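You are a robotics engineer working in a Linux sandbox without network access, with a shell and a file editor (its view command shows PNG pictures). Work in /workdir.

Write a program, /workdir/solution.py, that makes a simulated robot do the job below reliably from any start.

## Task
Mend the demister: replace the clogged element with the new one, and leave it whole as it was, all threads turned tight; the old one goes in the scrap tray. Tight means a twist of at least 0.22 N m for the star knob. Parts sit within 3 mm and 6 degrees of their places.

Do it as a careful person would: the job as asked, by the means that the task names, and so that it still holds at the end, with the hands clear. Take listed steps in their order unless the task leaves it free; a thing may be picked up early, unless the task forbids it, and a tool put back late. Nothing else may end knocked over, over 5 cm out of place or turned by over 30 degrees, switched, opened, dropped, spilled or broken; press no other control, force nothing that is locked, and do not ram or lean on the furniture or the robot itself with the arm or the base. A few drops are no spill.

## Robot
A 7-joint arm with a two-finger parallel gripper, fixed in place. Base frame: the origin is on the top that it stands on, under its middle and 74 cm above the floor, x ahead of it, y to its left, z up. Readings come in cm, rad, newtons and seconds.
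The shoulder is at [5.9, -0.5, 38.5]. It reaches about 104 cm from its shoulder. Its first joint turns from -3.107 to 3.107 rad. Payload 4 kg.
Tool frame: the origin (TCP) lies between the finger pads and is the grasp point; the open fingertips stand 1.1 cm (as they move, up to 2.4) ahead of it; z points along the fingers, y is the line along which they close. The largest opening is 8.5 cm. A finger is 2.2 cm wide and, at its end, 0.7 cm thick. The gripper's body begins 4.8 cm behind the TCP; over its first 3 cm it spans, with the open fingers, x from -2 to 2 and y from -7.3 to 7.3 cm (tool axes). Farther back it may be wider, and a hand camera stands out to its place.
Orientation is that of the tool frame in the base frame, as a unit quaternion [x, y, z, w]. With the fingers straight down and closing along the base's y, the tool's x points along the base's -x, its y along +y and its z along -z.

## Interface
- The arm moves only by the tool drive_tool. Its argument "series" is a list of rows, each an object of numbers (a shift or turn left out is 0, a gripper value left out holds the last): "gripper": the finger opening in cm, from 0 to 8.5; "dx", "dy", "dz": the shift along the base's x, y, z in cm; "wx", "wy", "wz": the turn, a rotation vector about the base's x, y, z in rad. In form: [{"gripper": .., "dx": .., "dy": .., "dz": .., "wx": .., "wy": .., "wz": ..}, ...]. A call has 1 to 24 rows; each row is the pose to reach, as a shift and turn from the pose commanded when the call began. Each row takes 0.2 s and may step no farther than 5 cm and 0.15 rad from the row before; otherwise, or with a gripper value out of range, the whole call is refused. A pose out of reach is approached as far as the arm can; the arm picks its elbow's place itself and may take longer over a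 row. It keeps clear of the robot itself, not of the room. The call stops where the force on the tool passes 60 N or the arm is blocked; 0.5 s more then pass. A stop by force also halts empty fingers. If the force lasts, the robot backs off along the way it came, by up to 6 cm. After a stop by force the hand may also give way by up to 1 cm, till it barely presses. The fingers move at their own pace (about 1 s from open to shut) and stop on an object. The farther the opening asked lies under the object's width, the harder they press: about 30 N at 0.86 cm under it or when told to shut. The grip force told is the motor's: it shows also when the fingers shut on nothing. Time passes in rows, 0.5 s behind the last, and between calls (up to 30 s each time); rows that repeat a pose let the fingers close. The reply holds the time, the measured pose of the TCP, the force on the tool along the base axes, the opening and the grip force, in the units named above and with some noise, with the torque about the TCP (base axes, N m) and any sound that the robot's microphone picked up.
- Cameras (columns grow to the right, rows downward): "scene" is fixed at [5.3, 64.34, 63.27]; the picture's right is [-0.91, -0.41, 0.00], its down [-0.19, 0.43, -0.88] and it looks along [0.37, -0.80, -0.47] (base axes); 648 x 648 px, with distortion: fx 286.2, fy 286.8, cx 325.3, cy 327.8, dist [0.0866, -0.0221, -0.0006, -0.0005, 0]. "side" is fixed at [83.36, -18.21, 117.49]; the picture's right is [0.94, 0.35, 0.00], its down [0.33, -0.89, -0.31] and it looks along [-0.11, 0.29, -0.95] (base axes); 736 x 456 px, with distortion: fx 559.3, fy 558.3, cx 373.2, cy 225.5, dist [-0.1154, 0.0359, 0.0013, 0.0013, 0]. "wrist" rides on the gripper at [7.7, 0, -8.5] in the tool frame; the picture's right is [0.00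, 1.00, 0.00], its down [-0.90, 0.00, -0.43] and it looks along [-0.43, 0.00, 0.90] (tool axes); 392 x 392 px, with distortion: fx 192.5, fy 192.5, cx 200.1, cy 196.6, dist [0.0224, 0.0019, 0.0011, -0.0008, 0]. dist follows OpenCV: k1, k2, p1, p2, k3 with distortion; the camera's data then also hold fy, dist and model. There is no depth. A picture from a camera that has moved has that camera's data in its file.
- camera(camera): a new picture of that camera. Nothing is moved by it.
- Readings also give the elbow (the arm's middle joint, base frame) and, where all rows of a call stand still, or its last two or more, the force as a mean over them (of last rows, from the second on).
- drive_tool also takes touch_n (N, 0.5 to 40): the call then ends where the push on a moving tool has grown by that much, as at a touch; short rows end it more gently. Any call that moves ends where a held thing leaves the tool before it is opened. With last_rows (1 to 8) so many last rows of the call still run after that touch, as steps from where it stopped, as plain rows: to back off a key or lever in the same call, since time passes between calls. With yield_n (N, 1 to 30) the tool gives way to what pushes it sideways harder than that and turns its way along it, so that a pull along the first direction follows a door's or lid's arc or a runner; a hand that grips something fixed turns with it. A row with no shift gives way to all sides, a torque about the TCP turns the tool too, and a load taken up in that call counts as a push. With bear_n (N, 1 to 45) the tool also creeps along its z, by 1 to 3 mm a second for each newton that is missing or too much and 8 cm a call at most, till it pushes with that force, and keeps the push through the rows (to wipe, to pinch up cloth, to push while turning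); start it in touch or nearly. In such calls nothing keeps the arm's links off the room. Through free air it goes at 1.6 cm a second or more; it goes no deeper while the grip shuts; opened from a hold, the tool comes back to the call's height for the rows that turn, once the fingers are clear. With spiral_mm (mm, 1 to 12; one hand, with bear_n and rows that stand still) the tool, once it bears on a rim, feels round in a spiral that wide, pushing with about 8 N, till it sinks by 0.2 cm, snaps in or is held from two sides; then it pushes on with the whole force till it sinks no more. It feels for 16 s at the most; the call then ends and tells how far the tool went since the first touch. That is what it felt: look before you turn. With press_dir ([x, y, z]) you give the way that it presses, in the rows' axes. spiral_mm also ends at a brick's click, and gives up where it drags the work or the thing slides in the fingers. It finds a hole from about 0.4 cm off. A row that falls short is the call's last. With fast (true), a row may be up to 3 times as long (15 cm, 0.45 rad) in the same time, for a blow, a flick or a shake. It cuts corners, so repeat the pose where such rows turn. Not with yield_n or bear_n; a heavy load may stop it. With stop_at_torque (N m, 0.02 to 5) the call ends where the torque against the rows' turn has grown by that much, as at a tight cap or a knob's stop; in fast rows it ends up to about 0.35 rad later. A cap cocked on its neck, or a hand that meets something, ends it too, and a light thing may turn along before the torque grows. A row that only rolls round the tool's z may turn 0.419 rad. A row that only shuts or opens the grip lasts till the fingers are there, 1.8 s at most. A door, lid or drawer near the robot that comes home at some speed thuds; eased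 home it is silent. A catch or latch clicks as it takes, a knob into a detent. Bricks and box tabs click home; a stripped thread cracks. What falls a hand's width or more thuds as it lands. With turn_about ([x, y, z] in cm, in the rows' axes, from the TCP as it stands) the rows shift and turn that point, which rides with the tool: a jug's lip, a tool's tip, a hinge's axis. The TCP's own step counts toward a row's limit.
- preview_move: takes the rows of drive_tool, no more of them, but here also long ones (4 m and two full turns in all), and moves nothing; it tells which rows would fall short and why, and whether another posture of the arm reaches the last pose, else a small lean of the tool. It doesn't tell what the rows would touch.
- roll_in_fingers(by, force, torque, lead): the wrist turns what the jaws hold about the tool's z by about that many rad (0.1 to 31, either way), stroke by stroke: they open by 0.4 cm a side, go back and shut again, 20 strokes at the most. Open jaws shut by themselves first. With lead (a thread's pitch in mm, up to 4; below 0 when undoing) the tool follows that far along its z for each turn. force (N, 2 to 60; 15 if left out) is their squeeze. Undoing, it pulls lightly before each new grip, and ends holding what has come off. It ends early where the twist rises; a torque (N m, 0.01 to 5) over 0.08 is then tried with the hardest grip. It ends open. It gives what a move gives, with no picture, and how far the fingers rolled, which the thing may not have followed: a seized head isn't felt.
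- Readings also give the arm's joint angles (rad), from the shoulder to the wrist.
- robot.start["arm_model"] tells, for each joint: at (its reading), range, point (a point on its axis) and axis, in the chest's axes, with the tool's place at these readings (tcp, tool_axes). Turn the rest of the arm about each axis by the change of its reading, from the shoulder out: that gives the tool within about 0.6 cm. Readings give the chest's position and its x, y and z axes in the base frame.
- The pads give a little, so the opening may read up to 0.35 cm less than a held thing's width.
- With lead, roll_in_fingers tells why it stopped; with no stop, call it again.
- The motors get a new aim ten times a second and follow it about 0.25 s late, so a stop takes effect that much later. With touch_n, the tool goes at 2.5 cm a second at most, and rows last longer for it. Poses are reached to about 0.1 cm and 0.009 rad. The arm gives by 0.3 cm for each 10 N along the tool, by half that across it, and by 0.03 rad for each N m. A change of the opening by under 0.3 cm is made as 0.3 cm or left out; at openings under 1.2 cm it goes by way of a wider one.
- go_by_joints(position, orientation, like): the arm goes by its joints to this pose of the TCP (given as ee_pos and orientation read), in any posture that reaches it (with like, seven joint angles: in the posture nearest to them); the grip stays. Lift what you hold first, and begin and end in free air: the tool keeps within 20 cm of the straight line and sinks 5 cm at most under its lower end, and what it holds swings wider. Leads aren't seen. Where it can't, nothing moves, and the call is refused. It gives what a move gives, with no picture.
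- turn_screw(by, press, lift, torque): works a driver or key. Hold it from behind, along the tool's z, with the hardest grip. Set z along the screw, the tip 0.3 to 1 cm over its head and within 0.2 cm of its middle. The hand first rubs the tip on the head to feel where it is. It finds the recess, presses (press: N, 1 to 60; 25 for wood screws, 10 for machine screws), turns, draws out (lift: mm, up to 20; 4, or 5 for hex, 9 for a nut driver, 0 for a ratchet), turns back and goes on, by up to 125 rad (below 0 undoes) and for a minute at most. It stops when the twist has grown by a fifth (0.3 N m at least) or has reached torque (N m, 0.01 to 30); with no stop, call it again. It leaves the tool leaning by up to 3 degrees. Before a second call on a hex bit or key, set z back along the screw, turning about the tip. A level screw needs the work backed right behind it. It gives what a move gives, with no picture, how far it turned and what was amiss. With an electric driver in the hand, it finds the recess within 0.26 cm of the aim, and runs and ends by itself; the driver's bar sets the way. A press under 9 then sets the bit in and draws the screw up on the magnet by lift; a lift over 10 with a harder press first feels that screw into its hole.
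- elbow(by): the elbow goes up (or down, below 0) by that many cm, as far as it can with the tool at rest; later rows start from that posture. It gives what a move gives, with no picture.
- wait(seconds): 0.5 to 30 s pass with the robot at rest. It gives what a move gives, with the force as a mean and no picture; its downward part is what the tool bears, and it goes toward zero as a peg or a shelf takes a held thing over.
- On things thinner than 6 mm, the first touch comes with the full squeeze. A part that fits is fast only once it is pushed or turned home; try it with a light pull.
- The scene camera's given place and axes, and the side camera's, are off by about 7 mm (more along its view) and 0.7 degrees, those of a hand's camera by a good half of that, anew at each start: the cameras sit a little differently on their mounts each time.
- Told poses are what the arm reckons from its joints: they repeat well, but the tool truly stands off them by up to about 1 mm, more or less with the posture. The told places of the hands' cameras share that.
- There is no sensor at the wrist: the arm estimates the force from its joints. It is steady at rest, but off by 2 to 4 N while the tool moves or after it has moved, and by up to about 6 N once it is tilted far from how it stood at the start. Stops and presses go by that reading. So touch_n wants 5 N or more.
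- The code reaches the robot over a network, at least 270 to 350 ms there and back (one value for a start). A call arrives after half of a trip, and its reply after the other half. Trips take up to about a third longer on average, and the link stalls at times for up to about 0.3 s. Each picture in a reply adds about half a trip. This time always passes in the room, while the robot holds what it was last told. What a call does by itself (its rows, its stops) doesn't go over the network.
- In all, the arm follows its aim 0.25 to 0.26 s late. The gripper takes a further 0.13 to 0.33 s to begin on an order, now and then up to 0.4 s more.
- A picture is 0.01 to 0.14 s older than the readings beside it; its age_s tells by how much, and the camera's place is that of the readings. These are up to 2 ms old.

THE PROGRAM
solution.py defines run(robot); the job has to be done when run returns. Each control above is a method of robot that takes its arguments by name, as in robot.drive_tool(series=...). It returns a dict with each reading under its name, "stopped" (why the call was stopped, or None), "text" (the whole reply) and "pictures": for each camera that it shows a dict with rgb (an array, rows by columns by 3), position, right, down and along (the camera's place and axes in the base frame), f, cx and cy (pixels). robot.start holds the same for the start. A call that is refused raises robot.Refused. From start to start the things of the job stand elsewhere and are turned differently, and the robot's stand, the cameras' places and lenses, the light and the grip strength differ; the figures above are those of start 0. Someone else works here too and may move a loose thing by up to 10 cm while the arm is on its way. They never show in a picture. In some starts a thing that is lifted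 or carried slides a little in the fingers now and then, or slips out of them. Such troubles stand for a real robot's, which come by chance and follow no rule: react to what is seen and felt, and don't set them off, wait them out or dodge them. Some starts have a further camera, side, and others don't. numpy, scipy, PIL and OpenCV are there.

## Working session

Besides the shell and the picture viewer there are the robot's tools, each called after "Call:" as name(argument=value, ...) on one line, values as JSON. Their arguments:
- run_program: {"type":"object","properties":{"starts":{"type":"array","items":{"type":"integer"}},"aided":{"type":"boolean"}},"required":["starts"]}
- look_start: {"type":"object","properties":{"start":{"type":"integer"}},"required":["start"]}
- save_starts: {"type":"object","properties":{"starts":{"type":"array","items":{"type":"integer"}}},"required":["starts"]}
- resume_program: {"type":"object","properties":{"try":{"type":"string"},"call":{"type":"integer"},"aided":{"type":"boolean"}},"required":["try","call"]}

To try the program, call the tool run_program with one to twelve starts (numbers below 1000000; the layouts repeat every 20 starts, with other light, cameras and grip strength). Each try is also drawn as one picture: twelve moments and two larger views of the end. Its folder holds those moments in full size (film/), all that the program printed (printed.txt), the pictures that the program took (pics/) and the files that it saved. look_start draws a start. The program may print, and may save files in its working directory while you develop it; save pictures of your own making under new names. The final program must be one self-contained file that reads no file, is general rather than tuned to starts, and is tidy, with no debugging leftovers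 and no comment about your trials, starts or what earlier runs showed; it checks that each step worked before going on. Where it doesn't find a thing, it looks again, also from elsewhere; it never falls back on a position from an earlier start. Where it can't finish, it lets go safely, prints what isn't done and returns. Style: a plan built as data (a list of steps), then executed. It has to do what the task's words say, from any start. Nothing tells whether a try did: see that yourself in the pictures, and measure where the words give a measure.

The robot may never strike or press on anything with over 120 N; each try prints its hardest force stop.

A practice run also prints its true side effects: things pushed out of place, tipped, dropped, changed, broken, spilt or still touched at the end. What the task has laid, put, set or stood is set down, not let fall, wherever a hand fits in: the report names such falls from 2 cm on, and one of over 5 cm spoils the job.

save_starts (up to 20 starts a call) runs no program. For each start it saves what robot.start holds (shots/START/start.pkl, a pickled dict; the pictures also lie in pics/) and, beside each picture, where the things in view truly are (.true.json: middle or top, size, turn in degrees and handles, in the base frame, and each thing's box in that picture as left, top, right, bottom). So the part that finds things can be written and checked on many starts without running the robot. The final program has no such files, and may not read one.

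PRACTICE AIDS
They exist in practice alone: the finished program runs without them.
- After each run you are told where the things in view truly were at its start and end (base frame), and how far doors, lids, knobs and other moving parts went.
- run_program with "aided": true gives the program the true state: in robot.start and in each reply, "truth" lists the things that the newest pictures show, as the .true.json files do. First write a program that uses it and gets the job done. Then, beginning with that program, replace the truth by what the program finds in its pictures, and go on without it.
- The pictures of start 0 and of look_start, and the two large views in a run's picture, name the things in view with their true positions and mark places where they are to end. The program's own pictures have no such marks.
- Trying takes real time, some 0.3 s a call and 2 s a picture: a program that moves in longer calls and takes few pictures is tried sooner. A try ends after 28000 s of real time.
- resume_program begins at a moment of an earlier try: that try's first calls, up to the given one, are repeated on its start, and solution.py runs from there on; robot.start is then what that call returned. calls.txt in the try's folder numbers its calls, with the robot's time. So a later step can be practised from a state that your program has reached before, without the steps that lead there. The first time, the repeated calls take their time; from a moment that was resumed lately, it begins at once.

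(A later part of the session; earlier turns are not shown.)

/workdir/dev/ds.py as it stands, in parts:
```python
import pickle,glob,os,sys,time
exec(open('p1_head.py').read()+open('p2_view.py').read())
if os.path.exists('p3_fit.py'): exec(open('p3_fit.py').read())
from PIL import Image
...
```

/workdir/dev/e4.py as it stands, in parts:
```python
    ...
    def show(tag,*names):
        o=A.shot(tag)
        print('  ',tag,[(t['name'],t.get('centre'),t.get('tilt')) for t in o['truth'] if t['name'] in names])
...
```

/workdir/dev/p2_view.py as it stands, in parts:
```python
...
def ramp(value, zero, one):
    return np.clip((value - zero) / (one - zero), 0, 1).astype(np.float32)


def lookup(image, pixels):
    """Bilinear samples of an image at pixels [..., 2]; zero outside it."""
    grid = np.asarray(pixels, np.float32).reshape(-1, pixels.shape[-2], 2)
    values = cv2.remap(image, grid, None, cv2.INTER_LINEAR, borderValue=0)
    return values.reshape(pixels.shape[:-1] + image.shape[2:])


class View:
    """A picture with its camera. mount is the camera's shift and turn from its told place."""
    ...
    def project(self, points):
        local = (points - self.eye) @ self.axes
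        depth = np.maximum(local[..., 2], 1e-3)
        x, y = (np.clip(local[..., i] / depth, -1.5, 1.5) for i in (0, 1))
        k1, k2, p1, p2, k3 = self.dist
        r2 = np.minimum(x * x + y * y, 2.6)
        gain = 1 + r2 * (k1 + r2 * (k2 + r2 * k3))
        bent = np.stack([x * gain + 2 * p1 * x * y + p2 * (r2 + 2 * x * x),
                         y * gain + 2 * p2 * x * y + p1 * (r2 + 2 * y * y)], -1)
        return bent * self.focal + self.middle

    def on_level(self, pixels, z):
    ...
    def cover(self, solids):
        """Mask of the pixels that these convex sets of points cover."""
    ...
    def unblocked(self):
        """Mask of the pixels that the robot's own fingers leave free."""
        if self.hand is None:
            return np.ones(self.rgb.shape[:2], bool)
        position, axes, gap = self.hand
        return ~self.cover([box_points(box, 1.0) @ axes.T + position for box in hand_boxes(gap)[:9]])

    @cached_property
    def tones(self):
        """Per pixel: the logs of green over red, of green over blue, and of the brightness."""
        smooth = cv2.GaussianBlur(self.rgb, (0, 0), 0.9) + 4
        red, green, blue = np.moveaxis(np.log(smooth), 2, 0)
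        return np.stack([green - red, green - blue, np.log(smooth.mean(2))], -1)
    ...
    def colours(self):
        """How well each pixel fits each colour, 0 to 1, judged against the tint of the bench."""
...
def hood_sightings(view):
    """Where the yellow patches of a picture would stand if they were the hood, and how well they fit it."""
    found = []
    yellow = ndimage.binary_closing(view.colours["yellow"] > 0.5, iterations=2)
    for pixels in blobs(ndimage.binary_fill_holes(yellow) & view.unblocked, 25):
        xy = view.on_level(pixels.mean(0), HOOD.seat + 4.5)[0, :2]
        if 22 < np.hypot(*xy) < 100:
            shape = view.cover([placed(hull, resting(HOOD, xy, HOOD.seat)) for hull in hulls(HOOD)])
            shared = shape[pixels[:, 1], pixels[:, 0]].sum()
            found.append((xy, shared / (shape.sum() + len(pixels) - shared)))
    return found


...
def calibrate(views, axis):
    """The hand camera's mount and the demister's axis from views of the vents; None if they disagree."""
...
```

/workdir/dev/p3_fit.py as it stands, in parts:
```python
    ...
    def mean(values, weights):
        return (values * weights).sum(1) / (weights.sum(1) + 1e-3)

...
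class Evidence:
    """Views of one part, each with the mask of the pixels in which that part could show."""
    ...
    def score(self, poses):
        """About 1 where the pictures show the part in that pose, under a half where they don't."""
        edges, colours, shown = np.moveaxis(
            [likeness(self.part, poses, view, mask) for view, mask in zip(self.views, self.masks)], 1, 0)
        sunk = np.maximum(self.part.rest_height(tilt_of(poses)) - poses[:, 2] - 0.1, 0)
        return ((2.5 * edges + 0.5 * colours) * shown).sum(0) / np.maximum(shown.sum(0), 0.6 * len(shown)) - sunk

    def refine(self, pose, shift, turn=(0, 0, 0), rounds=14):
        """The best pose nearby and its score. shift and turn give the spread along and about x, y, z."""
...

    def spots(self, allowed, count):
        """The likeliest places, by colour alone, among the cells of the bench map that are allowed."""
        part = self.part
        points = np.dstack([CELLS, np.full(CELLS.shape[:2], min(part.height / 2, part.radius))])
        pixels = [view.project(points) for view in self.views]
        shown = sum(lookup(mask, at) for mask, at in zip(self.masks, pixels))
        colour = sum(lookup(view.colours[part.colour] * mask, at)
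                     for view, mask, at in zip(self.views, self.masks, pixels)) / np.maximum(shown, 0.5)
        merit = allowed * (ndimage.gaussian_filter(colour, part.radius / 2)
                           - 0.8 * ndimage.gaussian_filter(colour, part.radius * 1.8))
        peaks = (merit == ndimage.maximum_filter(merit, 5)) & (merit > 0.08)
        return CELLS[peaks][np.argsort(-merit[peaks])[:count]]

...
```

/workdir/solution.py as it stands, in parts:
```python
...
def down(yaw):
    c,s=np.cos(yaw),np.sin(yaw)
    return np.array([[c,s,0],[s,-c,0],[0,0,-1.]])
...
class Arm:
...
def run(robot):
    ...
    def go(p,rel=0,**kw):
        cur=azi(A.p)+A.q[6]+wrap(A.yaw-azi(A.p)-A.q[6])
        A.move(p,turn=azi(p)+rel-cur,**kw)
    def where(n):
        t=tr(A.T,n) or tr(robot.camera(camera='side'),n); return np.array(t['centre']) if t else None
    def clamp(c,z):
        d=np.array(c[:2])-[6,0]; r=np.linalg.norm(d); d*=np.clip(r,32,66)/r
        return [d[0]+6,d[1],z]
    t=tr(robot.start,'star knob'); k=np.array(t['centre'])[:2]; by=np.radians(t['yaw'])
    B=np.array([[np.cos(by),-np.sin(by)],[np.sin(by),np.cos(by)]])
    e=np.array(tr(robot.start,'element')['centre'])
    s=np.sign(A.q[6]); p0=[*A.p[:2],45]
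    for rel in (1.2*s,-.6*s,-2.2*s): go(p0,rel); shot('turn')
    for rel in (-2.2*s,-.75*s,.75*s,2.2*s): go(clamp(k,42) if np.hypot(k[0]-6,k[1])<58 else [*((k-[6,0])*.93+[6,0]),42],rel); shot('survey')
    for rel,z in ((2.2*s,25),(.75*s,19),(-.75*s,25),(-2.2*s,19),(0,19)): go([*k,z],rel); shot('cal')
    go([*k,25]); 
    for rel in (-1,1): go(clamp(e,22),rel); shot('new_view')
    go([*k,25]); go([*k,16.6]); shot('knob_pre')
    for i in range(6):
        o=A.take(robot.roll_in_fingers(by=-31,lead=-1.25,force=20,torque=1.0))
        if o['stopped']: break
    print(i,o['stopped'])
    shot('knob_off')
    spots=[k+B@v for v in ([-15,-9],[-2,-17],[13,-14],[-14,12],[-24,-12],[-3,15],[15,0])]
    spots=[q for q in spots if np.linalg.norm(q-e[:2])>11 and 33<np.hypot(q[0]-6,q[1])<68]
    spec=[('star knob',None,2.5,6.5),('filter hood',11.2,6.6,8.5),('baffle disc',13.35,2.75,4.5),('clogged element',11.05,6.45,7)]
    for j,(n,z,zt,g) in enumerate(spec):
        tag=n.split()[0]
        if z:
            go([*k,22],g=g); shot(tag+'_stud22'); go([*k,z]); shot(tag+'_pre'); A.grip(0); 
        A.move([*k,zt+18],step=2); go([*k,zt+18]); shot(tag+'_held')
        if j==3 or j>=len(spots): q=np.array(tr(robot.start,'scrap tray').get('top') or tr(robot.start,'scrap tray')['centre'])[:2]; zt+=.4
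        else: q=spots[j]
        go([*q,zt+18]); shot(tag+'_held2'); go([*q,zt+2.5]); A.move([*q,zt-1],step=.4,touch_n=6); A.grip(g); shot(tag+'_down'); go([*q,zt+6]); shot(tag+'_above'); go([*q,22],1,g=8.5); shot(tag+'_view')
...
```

View /tmp/m.png

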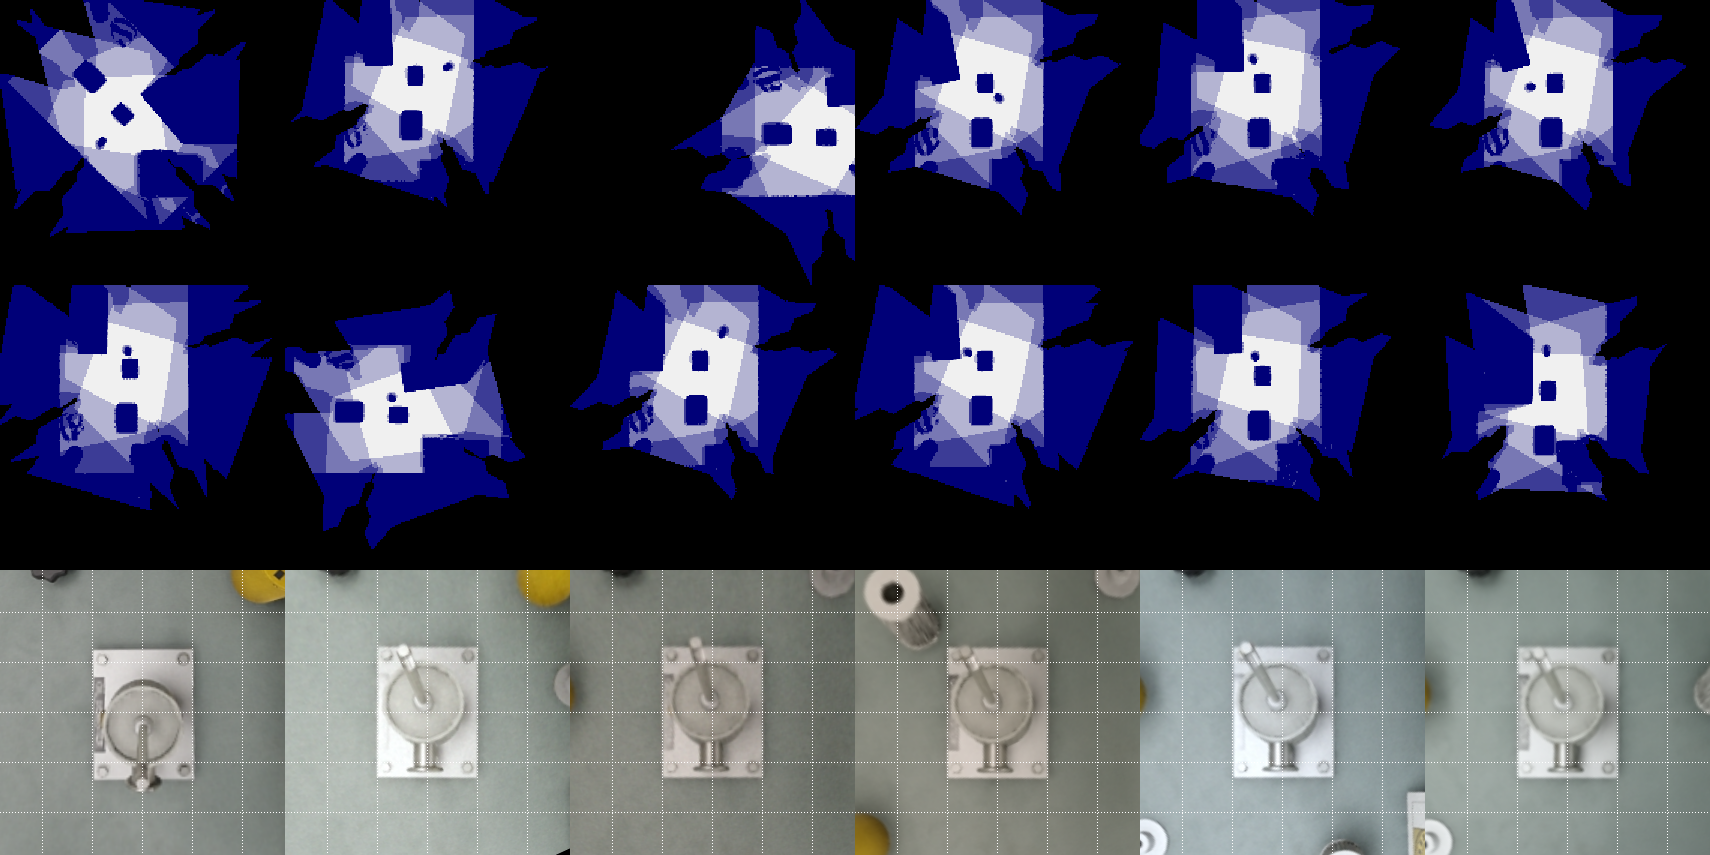

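```bash
cd /workdir/dev; cat > p1_head.py <<'E'
"""Mend the demister: strip it, scrap the clogged element and rebuild it round the new one.

Lengths are in cm and angles in rad, in the base frame unless said otherwise.

A part's pose is the place of its middle followed by a rotation vector. A hand pose is
[x, y, z, yaw, lean]: the TCP, the heading of the side that carries the camera, and how far the
wrist leans toward that side. The fingers close along a level line in every hand pose.
"""
from dataclasses import dataclass
from functools import cached_property, lru_cache
from itertools import product

import cv2
import numpy as np
from scipy import ndimage
from scipy.optimize import least_squares
from scipy.spatial.transform import Rotation, Slerp


class Mishap(Exception):
    """Something did not go as planned; the step is begun again from what can be seen."""


# ---------------------------------------------------------------- the things of the job

@dataclass(frozen=True, eq=False)
class Part:
    """A round part, described from its foot up."""
    name: str
    colour: str
    body: tuple        # stacked cylinders: (radius, bottom, top)
    bores: tuple       # rims of holes: (radius, height)
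    rests: tuple       # tilts at which it can lie on a flat top, in degrees
    pinches: tuple     # heights at which the pads can take it; the first is that of the upright grip
    hold: float        # height of the TCP over its foot in the upright grip
    entry: float       # height of its foot where its close fit in the demister begins
    seat: float        # height of its foot in the demister
    halfway: float = 0.0   # tilt at which it is put down on its way back from upside down
    lobes: int = 0

    @property
    def height(self):
        return self.body[-1][2]

    @property
    def radius(self):
        return max(radius for radius, _, _ in self.body)

    def width_at(self, height):
        return next(2 * radius for radius, _, top in self.body if height <= top)

    def rest_height(self, tilt):
        """Height of its middle over the top that it lies on."""
        return np.max([r * abs(np.sin(tilt)) - (z - self.height / 2) * np.cos(tilt)
                       for r, bottom, top in self.body for z in (bottom, top)], 0)


KNOB = Part("star knob", "dark", ((1.05, 0, 1.6), (2.1, 1.6, 2.6)), ((0.45, 0),), (0, 55, 90, 180),
            pinches=(2.1,), hold=2.55, entry=15.6, seat=14.3, halfway=1.4, lobes=8)
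HOOD = Part("hood", "yellow", ((2.96, 0, 8.1), (1.56, 8.1, 9.7)), ((0.47, 9.7),), (0, 90, 180),
            pinches=(5.5, 3.0), hold=6.7, entry=7.5, seat=4.6, halfway=1.57)
DISC = Part("baffle disc", "pale", ((2.28, 0, 0.42), (1.06, 0.42, 1.6)), ((0.45, 0), (0.45, 1.6)), (0, 133, 180),
            pinches=(1.1, 0.2), hold=2.85, entry=15.6, seat=10.6, halfway=1.22)
OLD, NEW = (Part(name, colour, ((2.3, 0, 6.0),), ((0.95, 0), (0.95, 6.0)), (0, 90),
                 pinches=(4.0, 3.0), hold=6.45, entry=6.0, seat=4.6)
            for name, colour in (("clogged element", "brown"), ("new element", "pale")))

LOBE_DEPTH = 0.26
VENTS, VENT_RING, VENT_HEIGHT = 12, 2.237, 12.8       # the dark squares on the mounted hood
STUD_RADIUS, STUD_TOP, THREAD_PITCH_MM = 0.4, 15.6, 1.25
CUP_RADIUS, CUP_TOP = 3.6, 5.2
PLATE_SIZE, PLATE_TOP = (13.0, 10.0), 0.6
PIPE_SIZE, PIPE_TOP = (13.0, 3.6), 4.3
TRAY_SIZE, TRAY_RIM, TRAY_FLOOR = (15.0, 12.0), 4.0, 0.4
TIGHTENING_TORQUE = 0.4                                # N m; the job asks for 0.22 at least

SHOULDER = np.array([6.0, 0.0, 38.5])
UPPER_ARM, FOREARM, WRIST_TO_TCP = 42.1, 31.4, 31.0

MAP_HALF = 110           # maps have a cell for each square cm, this far each way from the robot
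CELLS = np.moveaxis(np.mgrid[-MAP_HALF:MAP_HALF + 1, -MAP_HALF:MAP_HALF + 1], 0, -1).astype(float)


# ---------------------------------------------------------------- geometry

def wrap(angle):
    return (angle + np.pi) % (2 * np.pi) - np.pi


def bearing(angle):
    """Level unit vectors [x, y] with these headings."""
    return np.stack([np.cos(angle), np.sin(angle)], -1)


def apart(first, second):
    """Level distance between points."""
    return np.linalg.norm(np.asarray(first)[..., :2] - np.asarray(second)[..., :2], axis=-1)


def azimuth(points):
    """Heading of points as seen from the shoulder."""
    return np.arctan2(points[..., 1] - SHOULDER[1], points[..., 0] - SHOULDER[0])


def ring(radius, z, count):
    angles = np.arange(count) * 2 * np.pi / count
    return np.c_[np.reshape(radius, (-1, 1)) * bearing(angles), np.full(count, z)]


def slab(place, size, top):
    """The corners of a box that stands on the bench at place [x, y, yaw]."""
    along, across = bearing(place[2]) * size[0] / 2, bearing(place[2] + np.pi / 2) * size[1] / 2
    return np.array([[*(place[:2] + a * along + b * across), z] for a, b, z in product((-1, 1), (-1, 1), (0, top))])


def axes_of(pose):
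    return Rotation.from_rotvec(np.array(pose[..., 3:])).as_matrix()


def tilt_of(pose):
    return np.arccos(np.clip(axes_of(pose)[..., 2, 2], -1, 1))


def foot_of(part, pose):
    """Height of the part's lowest point."""
    return pose[..., 2] - part.rest_height(tilt_of(pose))


def placed(points, pose):
    """Points of a part's own frame in the base frame, for one pose or for many."""
    return points @ np.swapaxes(axes_of(pose), -1, -2) + pose[..., None, :3]


def resting(part, xy, floor=0.0, tilt=0.0, heading=0.0):
    """The pose of a part that rests at the height floor, its top leaning by tilt toward heading."""
    turn = Rotation.from_euler("ZY", [heading, tilt]).as_rotvec()
    return np.r_[xy[:2], floor + part.rest_height(tilt), turn]


def hulls(part, pose, margin=0.0):
    """For each cylinder of the part in this pose, points that span it."""
    half = part.height / 2
    return [placed(np.r_[ring(r + margin, bottom - half - margin, 20), ring(r + margin, top - half + margin, 20)], pose)
            for r, bottom, top in part.body]


def within(part, pose, points, margin):
    """Which points lie in the part, or less than margin outside it."""
    local = (points - pose[:3]) @ axes_of(pose)
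    out, up = np.hypot(local[..., 0], local[..., 1]), local[..., 2] + part.height / 2
    return np.any([(out < r + margin) & (up > bottom - margin) & (up < top + margin)
                   for r, bottom, top in part.body], 0)


def hand_axes(hands):
    angles = np.stack([hands[..., 3], hands[..., 4], np.full(hands.shape[:-1], np.pi)], -1)
    return Rotation.from_euler("ZYX", angles).as_matrix()


def carried(points, hands):
    """Points of the tool frame in the base frame, for one hand pose or for many."""
    return points @ np.swapaxes(hand_axes(hands), -1, -2) + hands[..., None, :3]


def fingertip(gap):
    """How far the fingertips stand ahead of the TCP at this opening."""
    return 2.4 - 1.3 * (np.clip(gap, 0, 8.5) / 8.5) ** 2.4


def hand_boxes(gap):
    """The hand as boxes (x range, y range, z range) in the tool frame, nearest the tips first."""
    tip, half = fingertip(gap), gap / 2
    finger = [((-1.1, 1.1), (half, half + 0.8), (tip - 1.8, tip)),
              ((-1.1, 1.1), (half, half + 1.4), (tip - 3.7, tip - 1.8)),
              ((-1.4, 1.4), (half, half + 2.2), (tip - 5.0, tip - 3.7)),
              ((-1.9, 1.9), (half, max(half + 3.0, 5.6)), (-10.0, tip - 5.0))]
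    mirrored = [(x, (-y[1], -y[0]), z) for x, y, z in finger]
    return finger + mirrored + [
        ((-2.0, 2.0), (-4.5, 4.5), (-7.8, -4.8)),         # palm
        ((-3.8, 3.8), (-3.8, 3.8), (-14.0, -7.8)),        # body
        ((-5.7, -3.5), (-2.0, 2.0), (-12.5, -7.8)),       # connector
        ((3.8, 10.2), (-1.5, 1.5), (-12.0, -7.9)),        # camera and bracket
        ((3.0, 9.5), (-4.6, 4.6), (-17.0, -13.0)),        # wrist housing
        ((-4.3, 4.3), (-4.3, 4.3), (-34.0, -14.0))]       # wrist


def box_points(box, spacing):
    """Points on the faces of a box."""
    ticks = [np.linspace(lo, hi, int(np.ceil((hi - lo) / spacing)) + 1) for lo, hi in box]
    points = np.stack(np.meshgrid(*ticks, indexing="ij"), -1).reshape(-1, 3)
    return points[(points == points.min(0)).any(1) | (points == points.max(0)).any(1)]


@lru_cache(None)
def hand_points(gap):
    """Points on the hand in the tool frame, closer together toward the tips."""
    return np.concatenate([box_points(box, 1.2 if box[2][1] > -5 else 2.5) for box in hand_boxes(gap)])


def strain(hands):
    """How awkward these hand poses are for the arm; infinite where it cannot take them."""
    fingers = hand_axes(hands)[..., 2]
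    wrist = hands[..., :3] - WRIST_TO_TCP * fingers - SHOULDER
    span, out = np.linalg.norm(wrist, axis=-1), np.hypot(wrist[..., 0], wrist[..., 1])
    bend = np.arccos(np.clip((FOREARM ** 2 + span ** 2 - UPPER_ARM ** 2) / (2 * FOREARM * span), -1, 1))
    slope = np.arctan2(wrist[..., 2], out) - bend
    forearm = np.concatenate([wrist[..., :2] * (np.cos(slope) / out)[..., None], np.sin(slope)[..., None]], -1)
    kink = np.arccos(np.clip((forearm * fingers).sum(-1), -1, 1))
    twist = abs(hands[..., 3] - azimuth(hands))
    possible = (span < 71.5) & (out > 22) & (apart(hands, SHOULDER) > 21) & (twist < 2.6) & (kink < 1.95)
    cost = 0.3 * np.maximum(span - 66, 0) + 0.2 * twist ** 2 + 10 * np.maximum(0.35 - kink, 0) * abs(hands[..., 4])
    return np.where(possible, cost, np.inf)
E
python3 - <<'E'
s=open('p2_view.py').read()
s=s.replace("view.cover([placed(hull, resting(HOOD, xy, HOOD.seat)) for hull in hulls(HOOD)])","view.cover(hulls(HOOD, resting(HOOD, xy, HOOD.seat)))")
s=s.replace('''        return ~self.cover([box_points(box, 1.0) @ axes.T + position for box in hand_boxes(gap)[:9]])
''','''        return ~self.cover([box_points(box, 1.0) @ axes.T + position for box in hand_boxes(gap)[:9]])

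    def from_above(self, image, z):
        """An image's values at the cells of the map, taken at the height z; zero where they don't show."""
        points = np.dstack([CELLS, np.full(CELLS.shape[:2], z)])
        return lookup((image * self.unblocked).astype(np.float32), self.project(points))
''')
s=s.replace('''        return bent * self.focal + self.middle
''','''        return np.where(local[..., 2:] > 0, bent * self.focal + self.middle, -1000.0)
''')
open('p2_view.py','w').write(s)
s=open('p3_fit.py').read()
s=s.replace("sunk = np.maximum(self.part.rest_height(tilt_of(poses)) - poses[:, 2] - 0.1, 0)","sunk = np.maximum(-foot_of(self.part, poses) - 0.1, 0)")
a=s.index('    def spots(')
s=s[:a]+'''    def best_of(self, poses):
        poses = np.array(poses)
        scores = self.score(poses)
        return poses[scores.argmax()], scores.max()

    def along(self, pose, rises):
        """The best pose straight over or under this one, and its score."""
        spins = np.arange(0, 2 * np.pi / self.part.lobes, 0.16) if self.part.lobes else [0.0]
        turns = [(Rotation.from_rotvec(np.array(pose[3:])) * Rotation.from_rotvec([0, 0, spin])).as_rotvec()
                 for spin in spins]
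        return self.best_of([np.r_[pose[:3] + [0, 0, rise], turn] for rise in rises for turn in turns])

    def spots(self, allowed, count):
        """The likeliest places, by colour alone, among the cells of the map that are allowed."""
        part, z = self.part, min(self.part.height / 2, self.part.radius)
        shown = sum(view.from_above(mask, z) for view, mask in zip(self.views, self.masks))
        colour = sum(view.from_above(view.colours[part.colour] * mask, z)
                     for view, mask in zip(self.views, self.masks)) / np.maximum(shown, 0.6 * len(self.views))
        merit = allowed * (ndimage.gaussian_filter(colour, part.radius / 2)
                           - 0.8 * ndimage.gaussian_filter(colour, part.radius * 1.8))
        peaks = (merit == ndimage.maximum_filter(merit, 5)) & (merit > 0.06)
        return CELLS[peaks][np.argsort(-merit[peaks])[:count]]

    def search(self, spots, floors):
        """Poses of the part at rest near these spots, with their scores, the best first."""
        part, tries = self.part, []
        steps = np.r_[[[0, 0]], ring(0.9, 0, 6)[:, :2]]
        for xy, tilt in product(spots, np.radians(part.rests)):
            lying = abs(np.sin(tilt)) > 0.1
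            for half in (0, np.pi) if lying else (0,):
                tries.append(self.best_of([resting(part, xy + step, on_map(floors, xy), tilt, half + heading)
                                           for heading in np.arange(8 if lying else 1) * np.pi / 8 for step in steps]))
        for keep, spread, rounds in ((14, (0.8, 0.8, 0), 7), (4, (0.2, 0.2, 0.15), 10)):
            tries = [self.refine(pose, spread, (0, 0, 0.2), rounds) for pose, _ in best_first(tries)[:keep]]
        return best_first(tries)


def best_first(fits):
    return sorted(fits, key=lambda fit: -fit[1])
'''
open('p3_fit.py','w').write(s)
E
cat > p4_world.py <<'E'


# ---------------------------------------------------------------- the map of the bench

def on_map(grid, points):
    """The values of a map under points."""
    index = np.clip(np.round(points[..., :2]).astype(int) + MAP_HALF, 0, 2 * MAP_HALF)
    return grid[index[..., 0], index[..., 1]]


def footprint(points):
    """Mask of the cells under a convex set of points."""
    mask = np.zeros(CELLS.shape[:2], np.uint8)
    cv2.fillConvexPoly(mask, cv2.convexHull(np.round((points[:, 1::-1] + MAP_HALF) * 8).astype(np.int32)), 1, shift=3)
    return mask > 0


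def disk(radius):
    return (apart(CELLS, [0, 0]) <= radius + 0.3)[(slice(MAP_HALF - radius, MAP_HALF + radius + 1),) * 2]


def widened(heights, radius):
    return cv2.dilate(heights, disk(radius).astype(np.uint8))


def fit_rectangle(votes, size):
    """The place [x, y, yaw] of the rectangle that gathers most of a map's votes, and their mean in it."""
    offsets = CELLS[(slice(MAP_HALF - 11, MAP_HALF + 12),) * 2]
    fits = []
    for yaw in np.arange(0, np.pi, np.pi / 45):
        kernel = ramp(abs(offsets @ bearing(yaw)) - size[0] / 2, 0.5, -0.5) \
            * ramp(abs(offsets @ bearing(yaw + np.pi / 2)) - size[1] / 2, 0.5, -0.5)
        gathered = cv2.filter2D(votes.astype(np.float32), -1, kernel / kernel.sum())
        fits.append((np.r_[CELLS.reshape(-1, 2)[gathered.argmax()], yaw], gathered.max()))
    return best_first(fits)[0]


class World:
    """What is known of the bench and of the things on it."""

    UNKNOWN_HEIGHT = 28.0      # taken for whatever is neither bare bench nor a thing of the job

    def __init__(self):
        self.axis = None       # [x, y] of the stud
        self.plate = None      # [x, y, yaw] of the demister's base plate
        self.tray = None       # [x, y, yaw]
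        self.poses = {}        # of the parts whose places are known
        self.last_seen = {}    # [x, y] of the parts, to begin a search at
        self.open = np.zeros(CELLS.shape[:2], bool)        # nothing unknown stood here when it was first seen
        self.doubtful = np.zeros(CELLS.shape[:2], bool)    # something unknown showed here lately

    def note(self, part, pose):
        self.poses[part], self.last_seen[part] = pose, pose[:2]

    def forget(self, part, near=None):
        self.poses.pop(part, None)
        if near is not None:
            self.last_seen[part] = near[:2]

    def on_stud(self, part, pose):
        return apart(pose, self.axis) < 1.5 and foot_of(part, pose) > CUP_TOP - 1.5

    def tray_cells(self, inset):
        if self.tray is None:
            return np.zeros(CELLS.shape[:2], bool)
        offsets = CELLS - self.tray[:2]
        return (abs(offsets @ bearing(self.tray[2])) < TRAY_SIZE[0] / 2 - inset) \
            & (abs(offsets @ bearing(self.tray[2] + np.pi / 2)) < TRAY_SIZE[1] / 2 - inset)

    def floors(self):
        """Map of the heights at which a loose part would rest."""
        return PLATE_TOP * footprint(slab(self.plate, PLATE_SIZE, 0)) + TRAY_FLOOR * self.tray_cells(0)

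    def demister(self):
        """Convex solids of what is fixed in the demister; the pipe is taken to stand out both ways."""
        return [slab(self.plate, PLATE_SIZE, 2 * PLATE_TOP), slab(self.plate, PIPE_SIZE, PIPE_TOP)] + [
            np.r_[ring(radius, 0, 16), ring(radius, top, 16)] + [*self.axis, 0]
            for radius, top in ((CUP_RADIUS, CUP_TOP), (STUD_RADIUS, STUD_TOP))]

    def parts(self, without=None, margin=0.0):
        return [hull for part, pose in self.poses.items() if part is not without for hull in hulls(part, pose, margin)]

    def heights(self, without=None):
        """Map of how high things stand."""
        unknown = ndimage.binary_opening(~self.open, disk(1))
        heights = self.UNKNOWN_HEIGHT * unknown
        if self.plate is not None:
            heights = np.maximum(heights, np.where(self.tray_cells(1.0), TRAY_FLOOR, TRAY_RIM * self.tray_cells(-0.3)))
            for solid in self.demister() + self.parts(without):
                heights = np.maximum(heights, footprint(solid) * solid[:, 2].max())
        return heights.astype(np.float32)

    def absorb(self, view):
        """Take in where a view shows bare bench, and where it shows something that is not known."""
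        low = [slab(self.plate, np.add(PLATE_SIZE, 2), PIPE_TOP)]
        low += [slab(self.tray, np.add(TRAY_SIZE, 3), TRAY_RIM)] if self.tray is not None else []
        low += [hull for part, pose in self.poses.items() if not self.on_stud(part, pose) for hull in hulls(part, pose, 0.8)]
        known = view.cover(low)
        bare = view.from_above(np.maximum(view.colours["bench"], known), 0) > 0.5
        strange = view.from_above((view.colours["bench"] < 0.5) & ~known
                                  & ~view.cover(self.demister() + self.parts(margin=0.8)), 0) > 0.5
        self.doubtful = self.open & (self.doubtful & ~bare | ndimage.binary_opening(strange, disk(2)))
        self.open |= bare

    def find_plate(self, views):
        bare = np.max([view.from_above(view.colours["bench"], PLATE_TOP) for view in views], 0)
        place, _ = fit_rectangle((1 - 2 * bare) * (apart(CELLS, self.axis) < 8.5), PLATE_SIZE)
        self.plate = np.r_[self.axis, place[2]]

    def find_tray(self, views, hidden=()):
        """Whether the views show enough of the tray to place it."""
        red = shown = 0
        for view in views:
            free = ~view.cover(hidden)
            red += view.from_above(np.maximum(view.colours["red"], view.colours["brown"]) * free, TRAY_RIM - 1)
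            shown += view.from_above(free, TRAY_RIM - 1)
        place, share = fit_rectangle((2 * red - shown) / np.maximum(shown, 1), TRAY_SIZE)
        if share > 0.45:
            self.tray = place
        return share > 0.45

    def may_hold_parts(self):
        """Mask of the cells where a loose part could lie: the bench, with its small islands."""
        return ndimage.binary_closing(self.open, disk(6)) & (apart(CELLS, self.axis) > CUP_RADIUS)


# ---------------------------------------------------------------- planning the hand's poses

def crowding(hands, gap, heights):
    """How much the hand is in the way of things, or near them, in each pose."""
    points = carried(hand_points(gap), hands)
    cost = 0.0
    for radius, weight in ((0, 4.0), (1, 1.5), (2, 0.5), (4, 0.15)):
        depth = np.clip(on_map(widened(heights, radius), points) - points[..., 2], 0, 2)
        cost += weight * (depth.max(-1) + 20 * depth.mean(-1))
    return cost


def route(start, goal, points, heights, margin):
    """Hand poses from over start to over goal, as low as keeps these tool points clear of everything."""
    ends = np.array([[apart(hand, SHOULDER), azimuth(hand), hand[3] - azimuth(hand), hand[4]] for hand in (start, goal)])
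    count = int(max(abs(ends[1] - ends[0]) @ [1, ends[:, 0].max(), 10, 15] / 1.5, 1)) + 1
    shares = np.linspace(0, 1, count)
    skyline, routes = widened(heights, 3), []
    for bulge in (0, -6, 6, -12, 12) if apart(start, goal) > 10 else (0,):
        reach, heading, twist, lean = (ends[0] + shares[:, None] * (ends[1] - ends[0])).T
        hands = np.c_[SHOULDER[:2] + (reach + bulge * np.sin(np.pi * shares))[:, None] * bearing(heading),
                      np.zeros(count), heading + twist, lean]
        swept = carried(points, hands)
        least = ndimage.maximum_filter1d((on_map(skyline, swept) - swept[..., 2]).max(1) + margin, 3)
        hands[:, 2] = np.minimum(np.maximum.accumulate(least), np.maximum.accumulate(least[::-1])[::-1])
        routes.append((hands, -hands[:, 2].mean() - 0.3 * abs(bulge) - 30 * np.isinf(strain(hands)).mean()))
    return best_first(routes)[0][0]


@dataclass
class Grip:
    """A way to take a part, and the lean at which the hand is to put it down again."""
    hand: np.ndarray
    width: float
    final_lean: float = 0.0
    upright: bool = False

    @property
    def opening(self):
        return min(self.width + 2.6, 8.5)


def facing(xy, yaws):
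    """These headings as yaws that the wrist can reach at a place."""
    return azimuth(xy) + wrap(yaws - azimuth(xy))


TWISTS = np.linspace(-2.4, 2.4, 17)


def upright_grips(part, pose):
    """Grips from straight above on a part that stands, with their costs."""
    tcp = placed(np.array([[0, 0, part.hold - part.height / 2]]), pose)[0]
    return [(Grip(np.r_[tcp, azimuth(tcp) + twist, 0], part.width_at(part.pinches[0]), upright=True), 0.0)
            for twist in TWISTS]


def leaning_grips(part, pose, righting):
    """Grips with the hand leaning in the plane in which the part leans, with their costs.

    The hand rights the part by changing its lean between taking it and putting it down.
    """
    top, tilt = axes_of(pose)[:, 2], tilt_of(pose)
    if np.sin(tilt) < 0.09:
        ways = list(product(azimuth(pose) + TWISTS, (1, -1) if tilt > 1 else (1,)))
    else:
        ways = list(zip(facing(pose, np.arctan2(top[1], top[0]) + np.array([0, np.pi])), (1, -1)))
    aims = [(tilt, 25.0 if righting and tilt > 0.1 else 0.0)]
    if righting and tilt > 0.1:
        aims.append((part.halfway if tilt > 2.1 else 0.0, 0.0))
    grips = []
    for (yaw, side), pinch in product(ways, part.pinches):
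        width = part.width_at(pinch)
        shut = hand_points(width + 0.4)
        leans, depths = (grid.ravel() for grid in np.meshgrid(np.arange(-13, 14) * 0.087, [2.2, 1.5, 1.0, 0.6]))
        hands = np.c_[np.zeros((len(leans), 3)), np.full(len(leans), yaw), leans]
        hands[:, :3] = pose[:3] + top * (pinch - part.height / 2) \
            - hand_axes(hands)[..., 2] * (fingertip(width) - depths)[:, None]
        points = carried(shut, hands)
        clear = (points[..., 2].min(1) > 0.15) & ~np.any(
            [within(part, pose, points + [0, 0, rise], 0.15).any(1) for rise in (0, 1.5)], 0)
        ahead, over = (points[..., :2] - pose[:2]) @ bearing(yaw), points[..., 2] - pose[2]
        for aim, cost in aims:
            turn = side * (aim - tilt)
            lowest = (over * np.cos(turn) - ahead * np.sin(turn)).min(1) + part.rest_height(aim)
            for hand, depth in zip(*(values[clear & (lowest > 0.15) & (abs(leans + turn) < 1.2)]
                                     for values in (hands, depths))):
                grips.append((Grip(hand, width, hand[4] + turn),
                              cost + 6 + 3 * (hand[4] ** 2 + (hand[4] + turn) ** 2) + (2.2 - depth) ** 2))
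    return grips


def plan_grip(world, part, pose, righting=True):
    """The best grip on a part in this pose."""
    grips = upright_grips(part, pose) if tilt_of(pose) < 0.1 else []
    if not (grips and world.on_stud(part, pose)):
        grips += leaning_grips(part, pose, righting)
        if part in (OLD, NEW) and tilt_of(pose) > 1:       # both ends of an element are alike
            flipped = Rotation.from_rotvec(np.array(pose[3:])) * Rotation.from_rotvec([np.pi, 0, 0])
            grips += leaning_grips(part, np.r_[pose[:3], flipped.as_rotvec()], righting)
    hands = np.reshape([grip.hand for grip, _ in grips], (-1, 5))
    if len(hands):
        costs = [cost for _, cost in grips] + np.maximum(strain(hands), strain(hands + [0, 0, 7, 0, 0]))
        heights = world.heights(without=part)
        for opening in {grip.opening for grip, _ in grips}:
            chosen = np.isfinite(costs) & [grip.opening == opening for grip, _ in grips]
            if chosen.any():
                costs[chosen] += crowding(hands[chosen], opening, heights)
        if np.isfinite(costs.min()):
            return grips[costs.argmin()][0]
    raise Mishap(f"the {part.name} lies where the hand cannot take it")


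def parking_spots(world, origin):
    """Free places on the bench, near the demister and near origin, with their costs."""
    room = ndimage.distance_transform_edt((world.heights() == 0) & ~world.doubtful)
    reach = apart(CELLS, SHOULDER)
    costs = 0.1 * (apart(CELLS, origin) + apart(CELLS, world.axis)) + 0.15 * np.maximum(12 - room, 0) ** 2 \
        + 0.5 * np.maximum(abs(reach - 51) - 12, 0)
    chosen = (room > 4) & (costs == ndimage.minimum_filter(costs, 3)) & (reach < 69)
    order = np.argsort(costs[chosen])[:12]
    return CELLS[chosen][order], costs[chosen][order]


def tray_spots(world):
    """Places in the tray that keep an element off its walls, with their costs."""
    spots = CELLS[world.tray_cells(4.0)]
    return spots, 0.5 * apart(spots, world.tray)
E
cat > p5_arm.py <<'E'


# ---------------------------------------------------------------- the arm

class Arm:
    """The robot's controls, in terms of hand poses."""

    def __init__(self, robot):
        self.robot = robot
        self.read(robot.start)

    def read(self, reply):
        self.position, self.turn = np.array(reply["ee_pos"], float), Rotation.from_quat(reply["orientation"])
        self.gap, self.push = reply["finger_gap"], reply["wrist_force"][2]
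        yaw, lean, _ = self.turn.as_euler("ZYX")
        wound = azimuth(self.position) + reply["joint angles"][6]
        self.hand = np.r_[self.position, wound + wrap(yaw - wound), lean]

    def call(self, control, **arguments):
        """Work a control of the robot; returns why it stopped, or an empty text."""
        try:
            reply = getattr(self.robot, control)(**arguments)
        except self.robot.Refused as refusal:
            raise Mishap(f"the robot refused a move: {refusal}") from None
        self.read(reply)
        stopped = reply["stopped"] or ""
        if "left the tool" in stopped:
            raise Mishap("it slipped out of the fingers")
        return stopped

    def row(self, position, turn):
        shift = np.r_[position - self.position, (turn * self.turn.inv()).as_rotvec()]
        return dict(zip(("dx", "dy", "dz", "wx", "wy", "wz"), shift.tolist()))

    def follow(self, hands, pace):
        """Pass through hand poses at pace cm a row, and come to rest at the last."""
        hands = np.reshape(hands, (-1, 5))
        positions = np.r_[[self.position], hands[:, :3]]
        turns = Rotation.from_matrix(np.r_[[self.turn.as_matrix()], hand_axes(hands)])
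        spans = np.maximum(np.linalg.norm(np.diff(positions, axis=0), axis=1) / pace,
                           (turns[1:] * turns[:-1].inv()).magnitude() / 0.11)
        times = np.r_[0, np.cumsum(spans + 1e-6)]
        ticks = np.linspace(0, times[-1], int(times[-1]) + 2)[1:]
        stops = list(zip(np.array([np.interp(ticks, times, values) for values in positions.T]).T,
                         Slerp(times, turns)(ticks)))
        for first in range(0, len(stops), 22):
            stretch = stops[first:first + 22]
            rows = [self.row(*stop) for stop in stretch]
            stopped = self.call("drive_tool", series=rows + rows[-1:] * 2)
            left = np.array(list(self.row(*stretch[-1]).values()))
            if stopped or np.linalg.norm(left[:3]) > 0.8 or np.linalg.norm(left[3:]) > 0.035:
                raise Mishap(f"the arm did not get where it was sent ({stopped or 'out of reach'})")

    def settle(self, hand):
        """Make up for the last fractions of a millimetre to a hand pose."""
        for _ in range(3):
            row = self.row(hand[:3], Rotation.from_matrix(hand_axes(hand)))
            if np.hypot(row["dx"], row["dy"]) < 0.035 and abs(row["dz"]) < 0.1:
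                return
            self.call("drive_tool", series=[{key: 0.8 * value for key, value in row.items()}] * 3)

    def rise(self, by, pace=2.0):
        self.follow(self.hand + [0, 0, by, 0, 0], pace)

    def feel_down(self, z, force=6.0):
        """Go straight down to the height z; returns whether a touch ended it."""
        for _ in range(6):
            drop = min(self.position[2] - z, 8.0)
            if drop < 0.12:
                break
            rows = [{"dz": -step} for step in np.linspace(0, drop, int(drop / 0.35) + 2)[1:].tolist()]
            if self.call("drive_tool", series=rows, touch_n=force):
                return True
        return False

    def set_gap(self, gap):
        self.call("drive_tool", series=[{"gripper": float(gap)}])
E
cat > p6_job.py <<'E'


# ---------------------------------------------------------------- the job

SURE, LIKELY, FAINT = 0.76, 0.55, 0.4      # scores of a fit
LOOKING_HEIGHT, SURVEY_HEIGHT = 22.0, 42.0


@dataclass
class Load:
    """A part in the fingers; middle and turn are given in the tool frame."""
    part: Part
    grip: Grip
    middle: np.ndarray
    turn: Rotation

    def pose(self, hand):
        axes = Rotation.from_matrix(hand_axes(hand))
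        return np.r_[hand[:3] + axes.apply(self.middle), (axes * self.turn).as_rotvec()]

    def hand_for(self, xy, foot, yaw, lean):
        """The hand pose that brings the part's middle over xy and its lowest point to the height foot."""
        hand = np.array([0, 0, 0, yaw, lean], float)
        pose = self.pose(hand)
        hand[:3] = np.r_[xy - pose[:2], foot - foot_of(self.part, pose)]
        return hand

    def points(self):
        return np.concatenate(hulls(self.part, np.r_[self.middle, self.turn.as_rotvec()]))


class Job:
    """The steps of the job, and the skills that they are made of."""

    def __init__(self, robot):
        self.robot, self.arm, self.world = robot, Arm(robot), World()
        self.mount, self.tint = np.zeros(6), None
        self.load = None
        self.scrapped = False

    # ------------------------------------------------------------ getting about and looking

    def look(self, camera="wrist"):
        picture = self.robot.camera(camera=camera)["pictures"][camera]
        if camera != "wrist":
            return View(picture)
        return View(picture, self.mount, self.tint, (self.arm.position, self.arm.turn.as_matrix(), self.arm.gap))

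    def travel(self, goal):
        """Go to a hand pose, or to as near over it as is safe: low and slowly with a load, else high."""
        heights, points = self.world.heights(), hand_points(round(self.arm.gap, 1))
        if self.load:
            heights = np.maximum(heights, self.world.doubtful * np.float32(HOOD.height))
            hands = route(self.arm.hand, goal, np.r_[points, self.load.points()], heights, 3.0)
        else:
            hands = route(self.arm.hand, goal, points, heights, 2.5)
        last = hands[-1].copy()
        last[2] = max(last[2], goal[2])
        if not self.load:
            hands[:, 2] = np.maximum(hands[:, 2], max(self.arm.hand[2], last[2], 15.0))
        self.arm.follow(np.r_[hands, [last]], 2.0 if self.load else 4.0)

    def look_from(self, hands):
        views = []
        for hand in hands:
            self.travel(hand)
            views.append(self.look())
        return views

    def look_round(self, xy):
        """Four wide views from high over a place."""
        heading = azimuth(xy)
        over = SHOULDER[:2] + np.clip(apart(xy, SHOULDER), 36, 58) * bearing(heading)
        first = np.copysign(1, self.arm.hand[3] - azimuth(self.arm.hand))
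        return self.look_from(np.r_[over, SURVEY_HEIGHT, heading + first * twist, 0] for twist in (2.2, 0.75, -0.75, -2.2))

    def look_at(self, xy, height=LOOKING_HEIGHT):
        """Two close views of a place, from its left and its right."""
        far = float(ramp(apart(xy, SHOULDER), 60, 80))
        reach = np.clip(apart(xy, SHOULDER), 34, 64 + 12 * far)
        first = np.copysign(7 / reach, azimuth(self.arm.hand) - azimuth(xy))
        return self.look_from(np.r_[SHOULDER[:2] + reach * bearing(heading), height, heading, -0.35 * far]
                              for heading in (azimuth(xy) + first, azimuth(xy) - first))

    def lookouts(self):
        """Places round the demister to search from."""
        places = self.world.axis + ring(30, 0, 8)[:, :2]
        return [xy for xy in places if on_map(self.world.open, xy) and apart(xy, SHOULDER) > 25]

    # ------------------------------------------------------------ finding the loose things

    def fits(self, part, views, near=None):
        """Poses of a part that the views suggest, on the bench or on the stud, the best first."""
        world = self.world
        evidence = Evidence(part, views, world.parts(without=part, margin=0.3))
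        allowed = world.may_hold_parts()
        spots = list(evidence.spots(allowed, 6))
        if near is not None:
            spots += list(evidence.spots(allowed & (apart(CELLS, near) < 12), 3)) + [near]
        fits = evidence.search(np.unique(np.reshape(spots, (-1, 2)), axis=0), world.floors())
        if fits:
            freed, score = evidence.refine(fits[0][0], (0.3, 0.3, 0.3), (0.2, 0.2, 0.2), 20)
            if score > fits[0][1] + 0.06:
                fits[0] = freed, score
        evidence = Evidence(part, views)
        pose, _ = evidence.along(resting(part, world.axis, part.seat), np.arange(0, STUD_TOP - part.seat + 0.3, 0.2))
        return best_first(fits + [evidence.refine(pose, (0.2, 0.2, 0.2), (0.02, 0.02, 0))])

    def leads(self, part):
        """Places where a part may be, found by looking ever farther afield."""
        if part in self.world.last_seen:
            yield self.world.last_seen[part]
        for xy in [None] + self.lookouts():
            views = self.look_round(self.world.axis) if xy is None else self.look_at(xy, 32.0)
            for view in views:
                self.world.absorb(view)
            yield from (pose[:2] for pose, score in self.fits(part, views) if score > FAINT)

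    def locate(self, part):
        """The pose of a part; it is searched for unless it is known."""
        if part in self.world.poses:
            return self.world.poses[part]
        self.arm.set_gap(8.5)
        best, visited = (None, LIKELY, None), []
        for xy in self.leads(part):
            for _ in range(3):
                if any(apart(xy, other) < 3 for other in visited):
                    break
                visited.append(xy)
                views = self.look_at(xy)
                pose, score = self.fits(part, views, xy)[0]
                if apart(pose, xy) < 10 and score > best[1]:
                    best = pose, score, views
                if best[1] > SURE or score < FAINT:
                    break
                xy = pose[:2]
            if best[1] > SURE:
                break
        pose, _, views = best
        if pose is None:
            raise Mishap(f"the {part.name} is nowhere to be seen")
        self.world.note(part, pose)
        for view in views:
            self.world.absorb(view)
        return pose

    def confirm(self, part, slack=0.6):
        """Check by a new picture that a part lies where it is thought to, and correct its pose."""
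        known, view = self.world.poses[part], self.look()
        evidence = Evidence(part, [view])
        pose, score = best_first(evidence.refine(evidence.along(known, [0])[0], (spread, spread, 0))
                                 for spread in (0.2, 0.8))[0]
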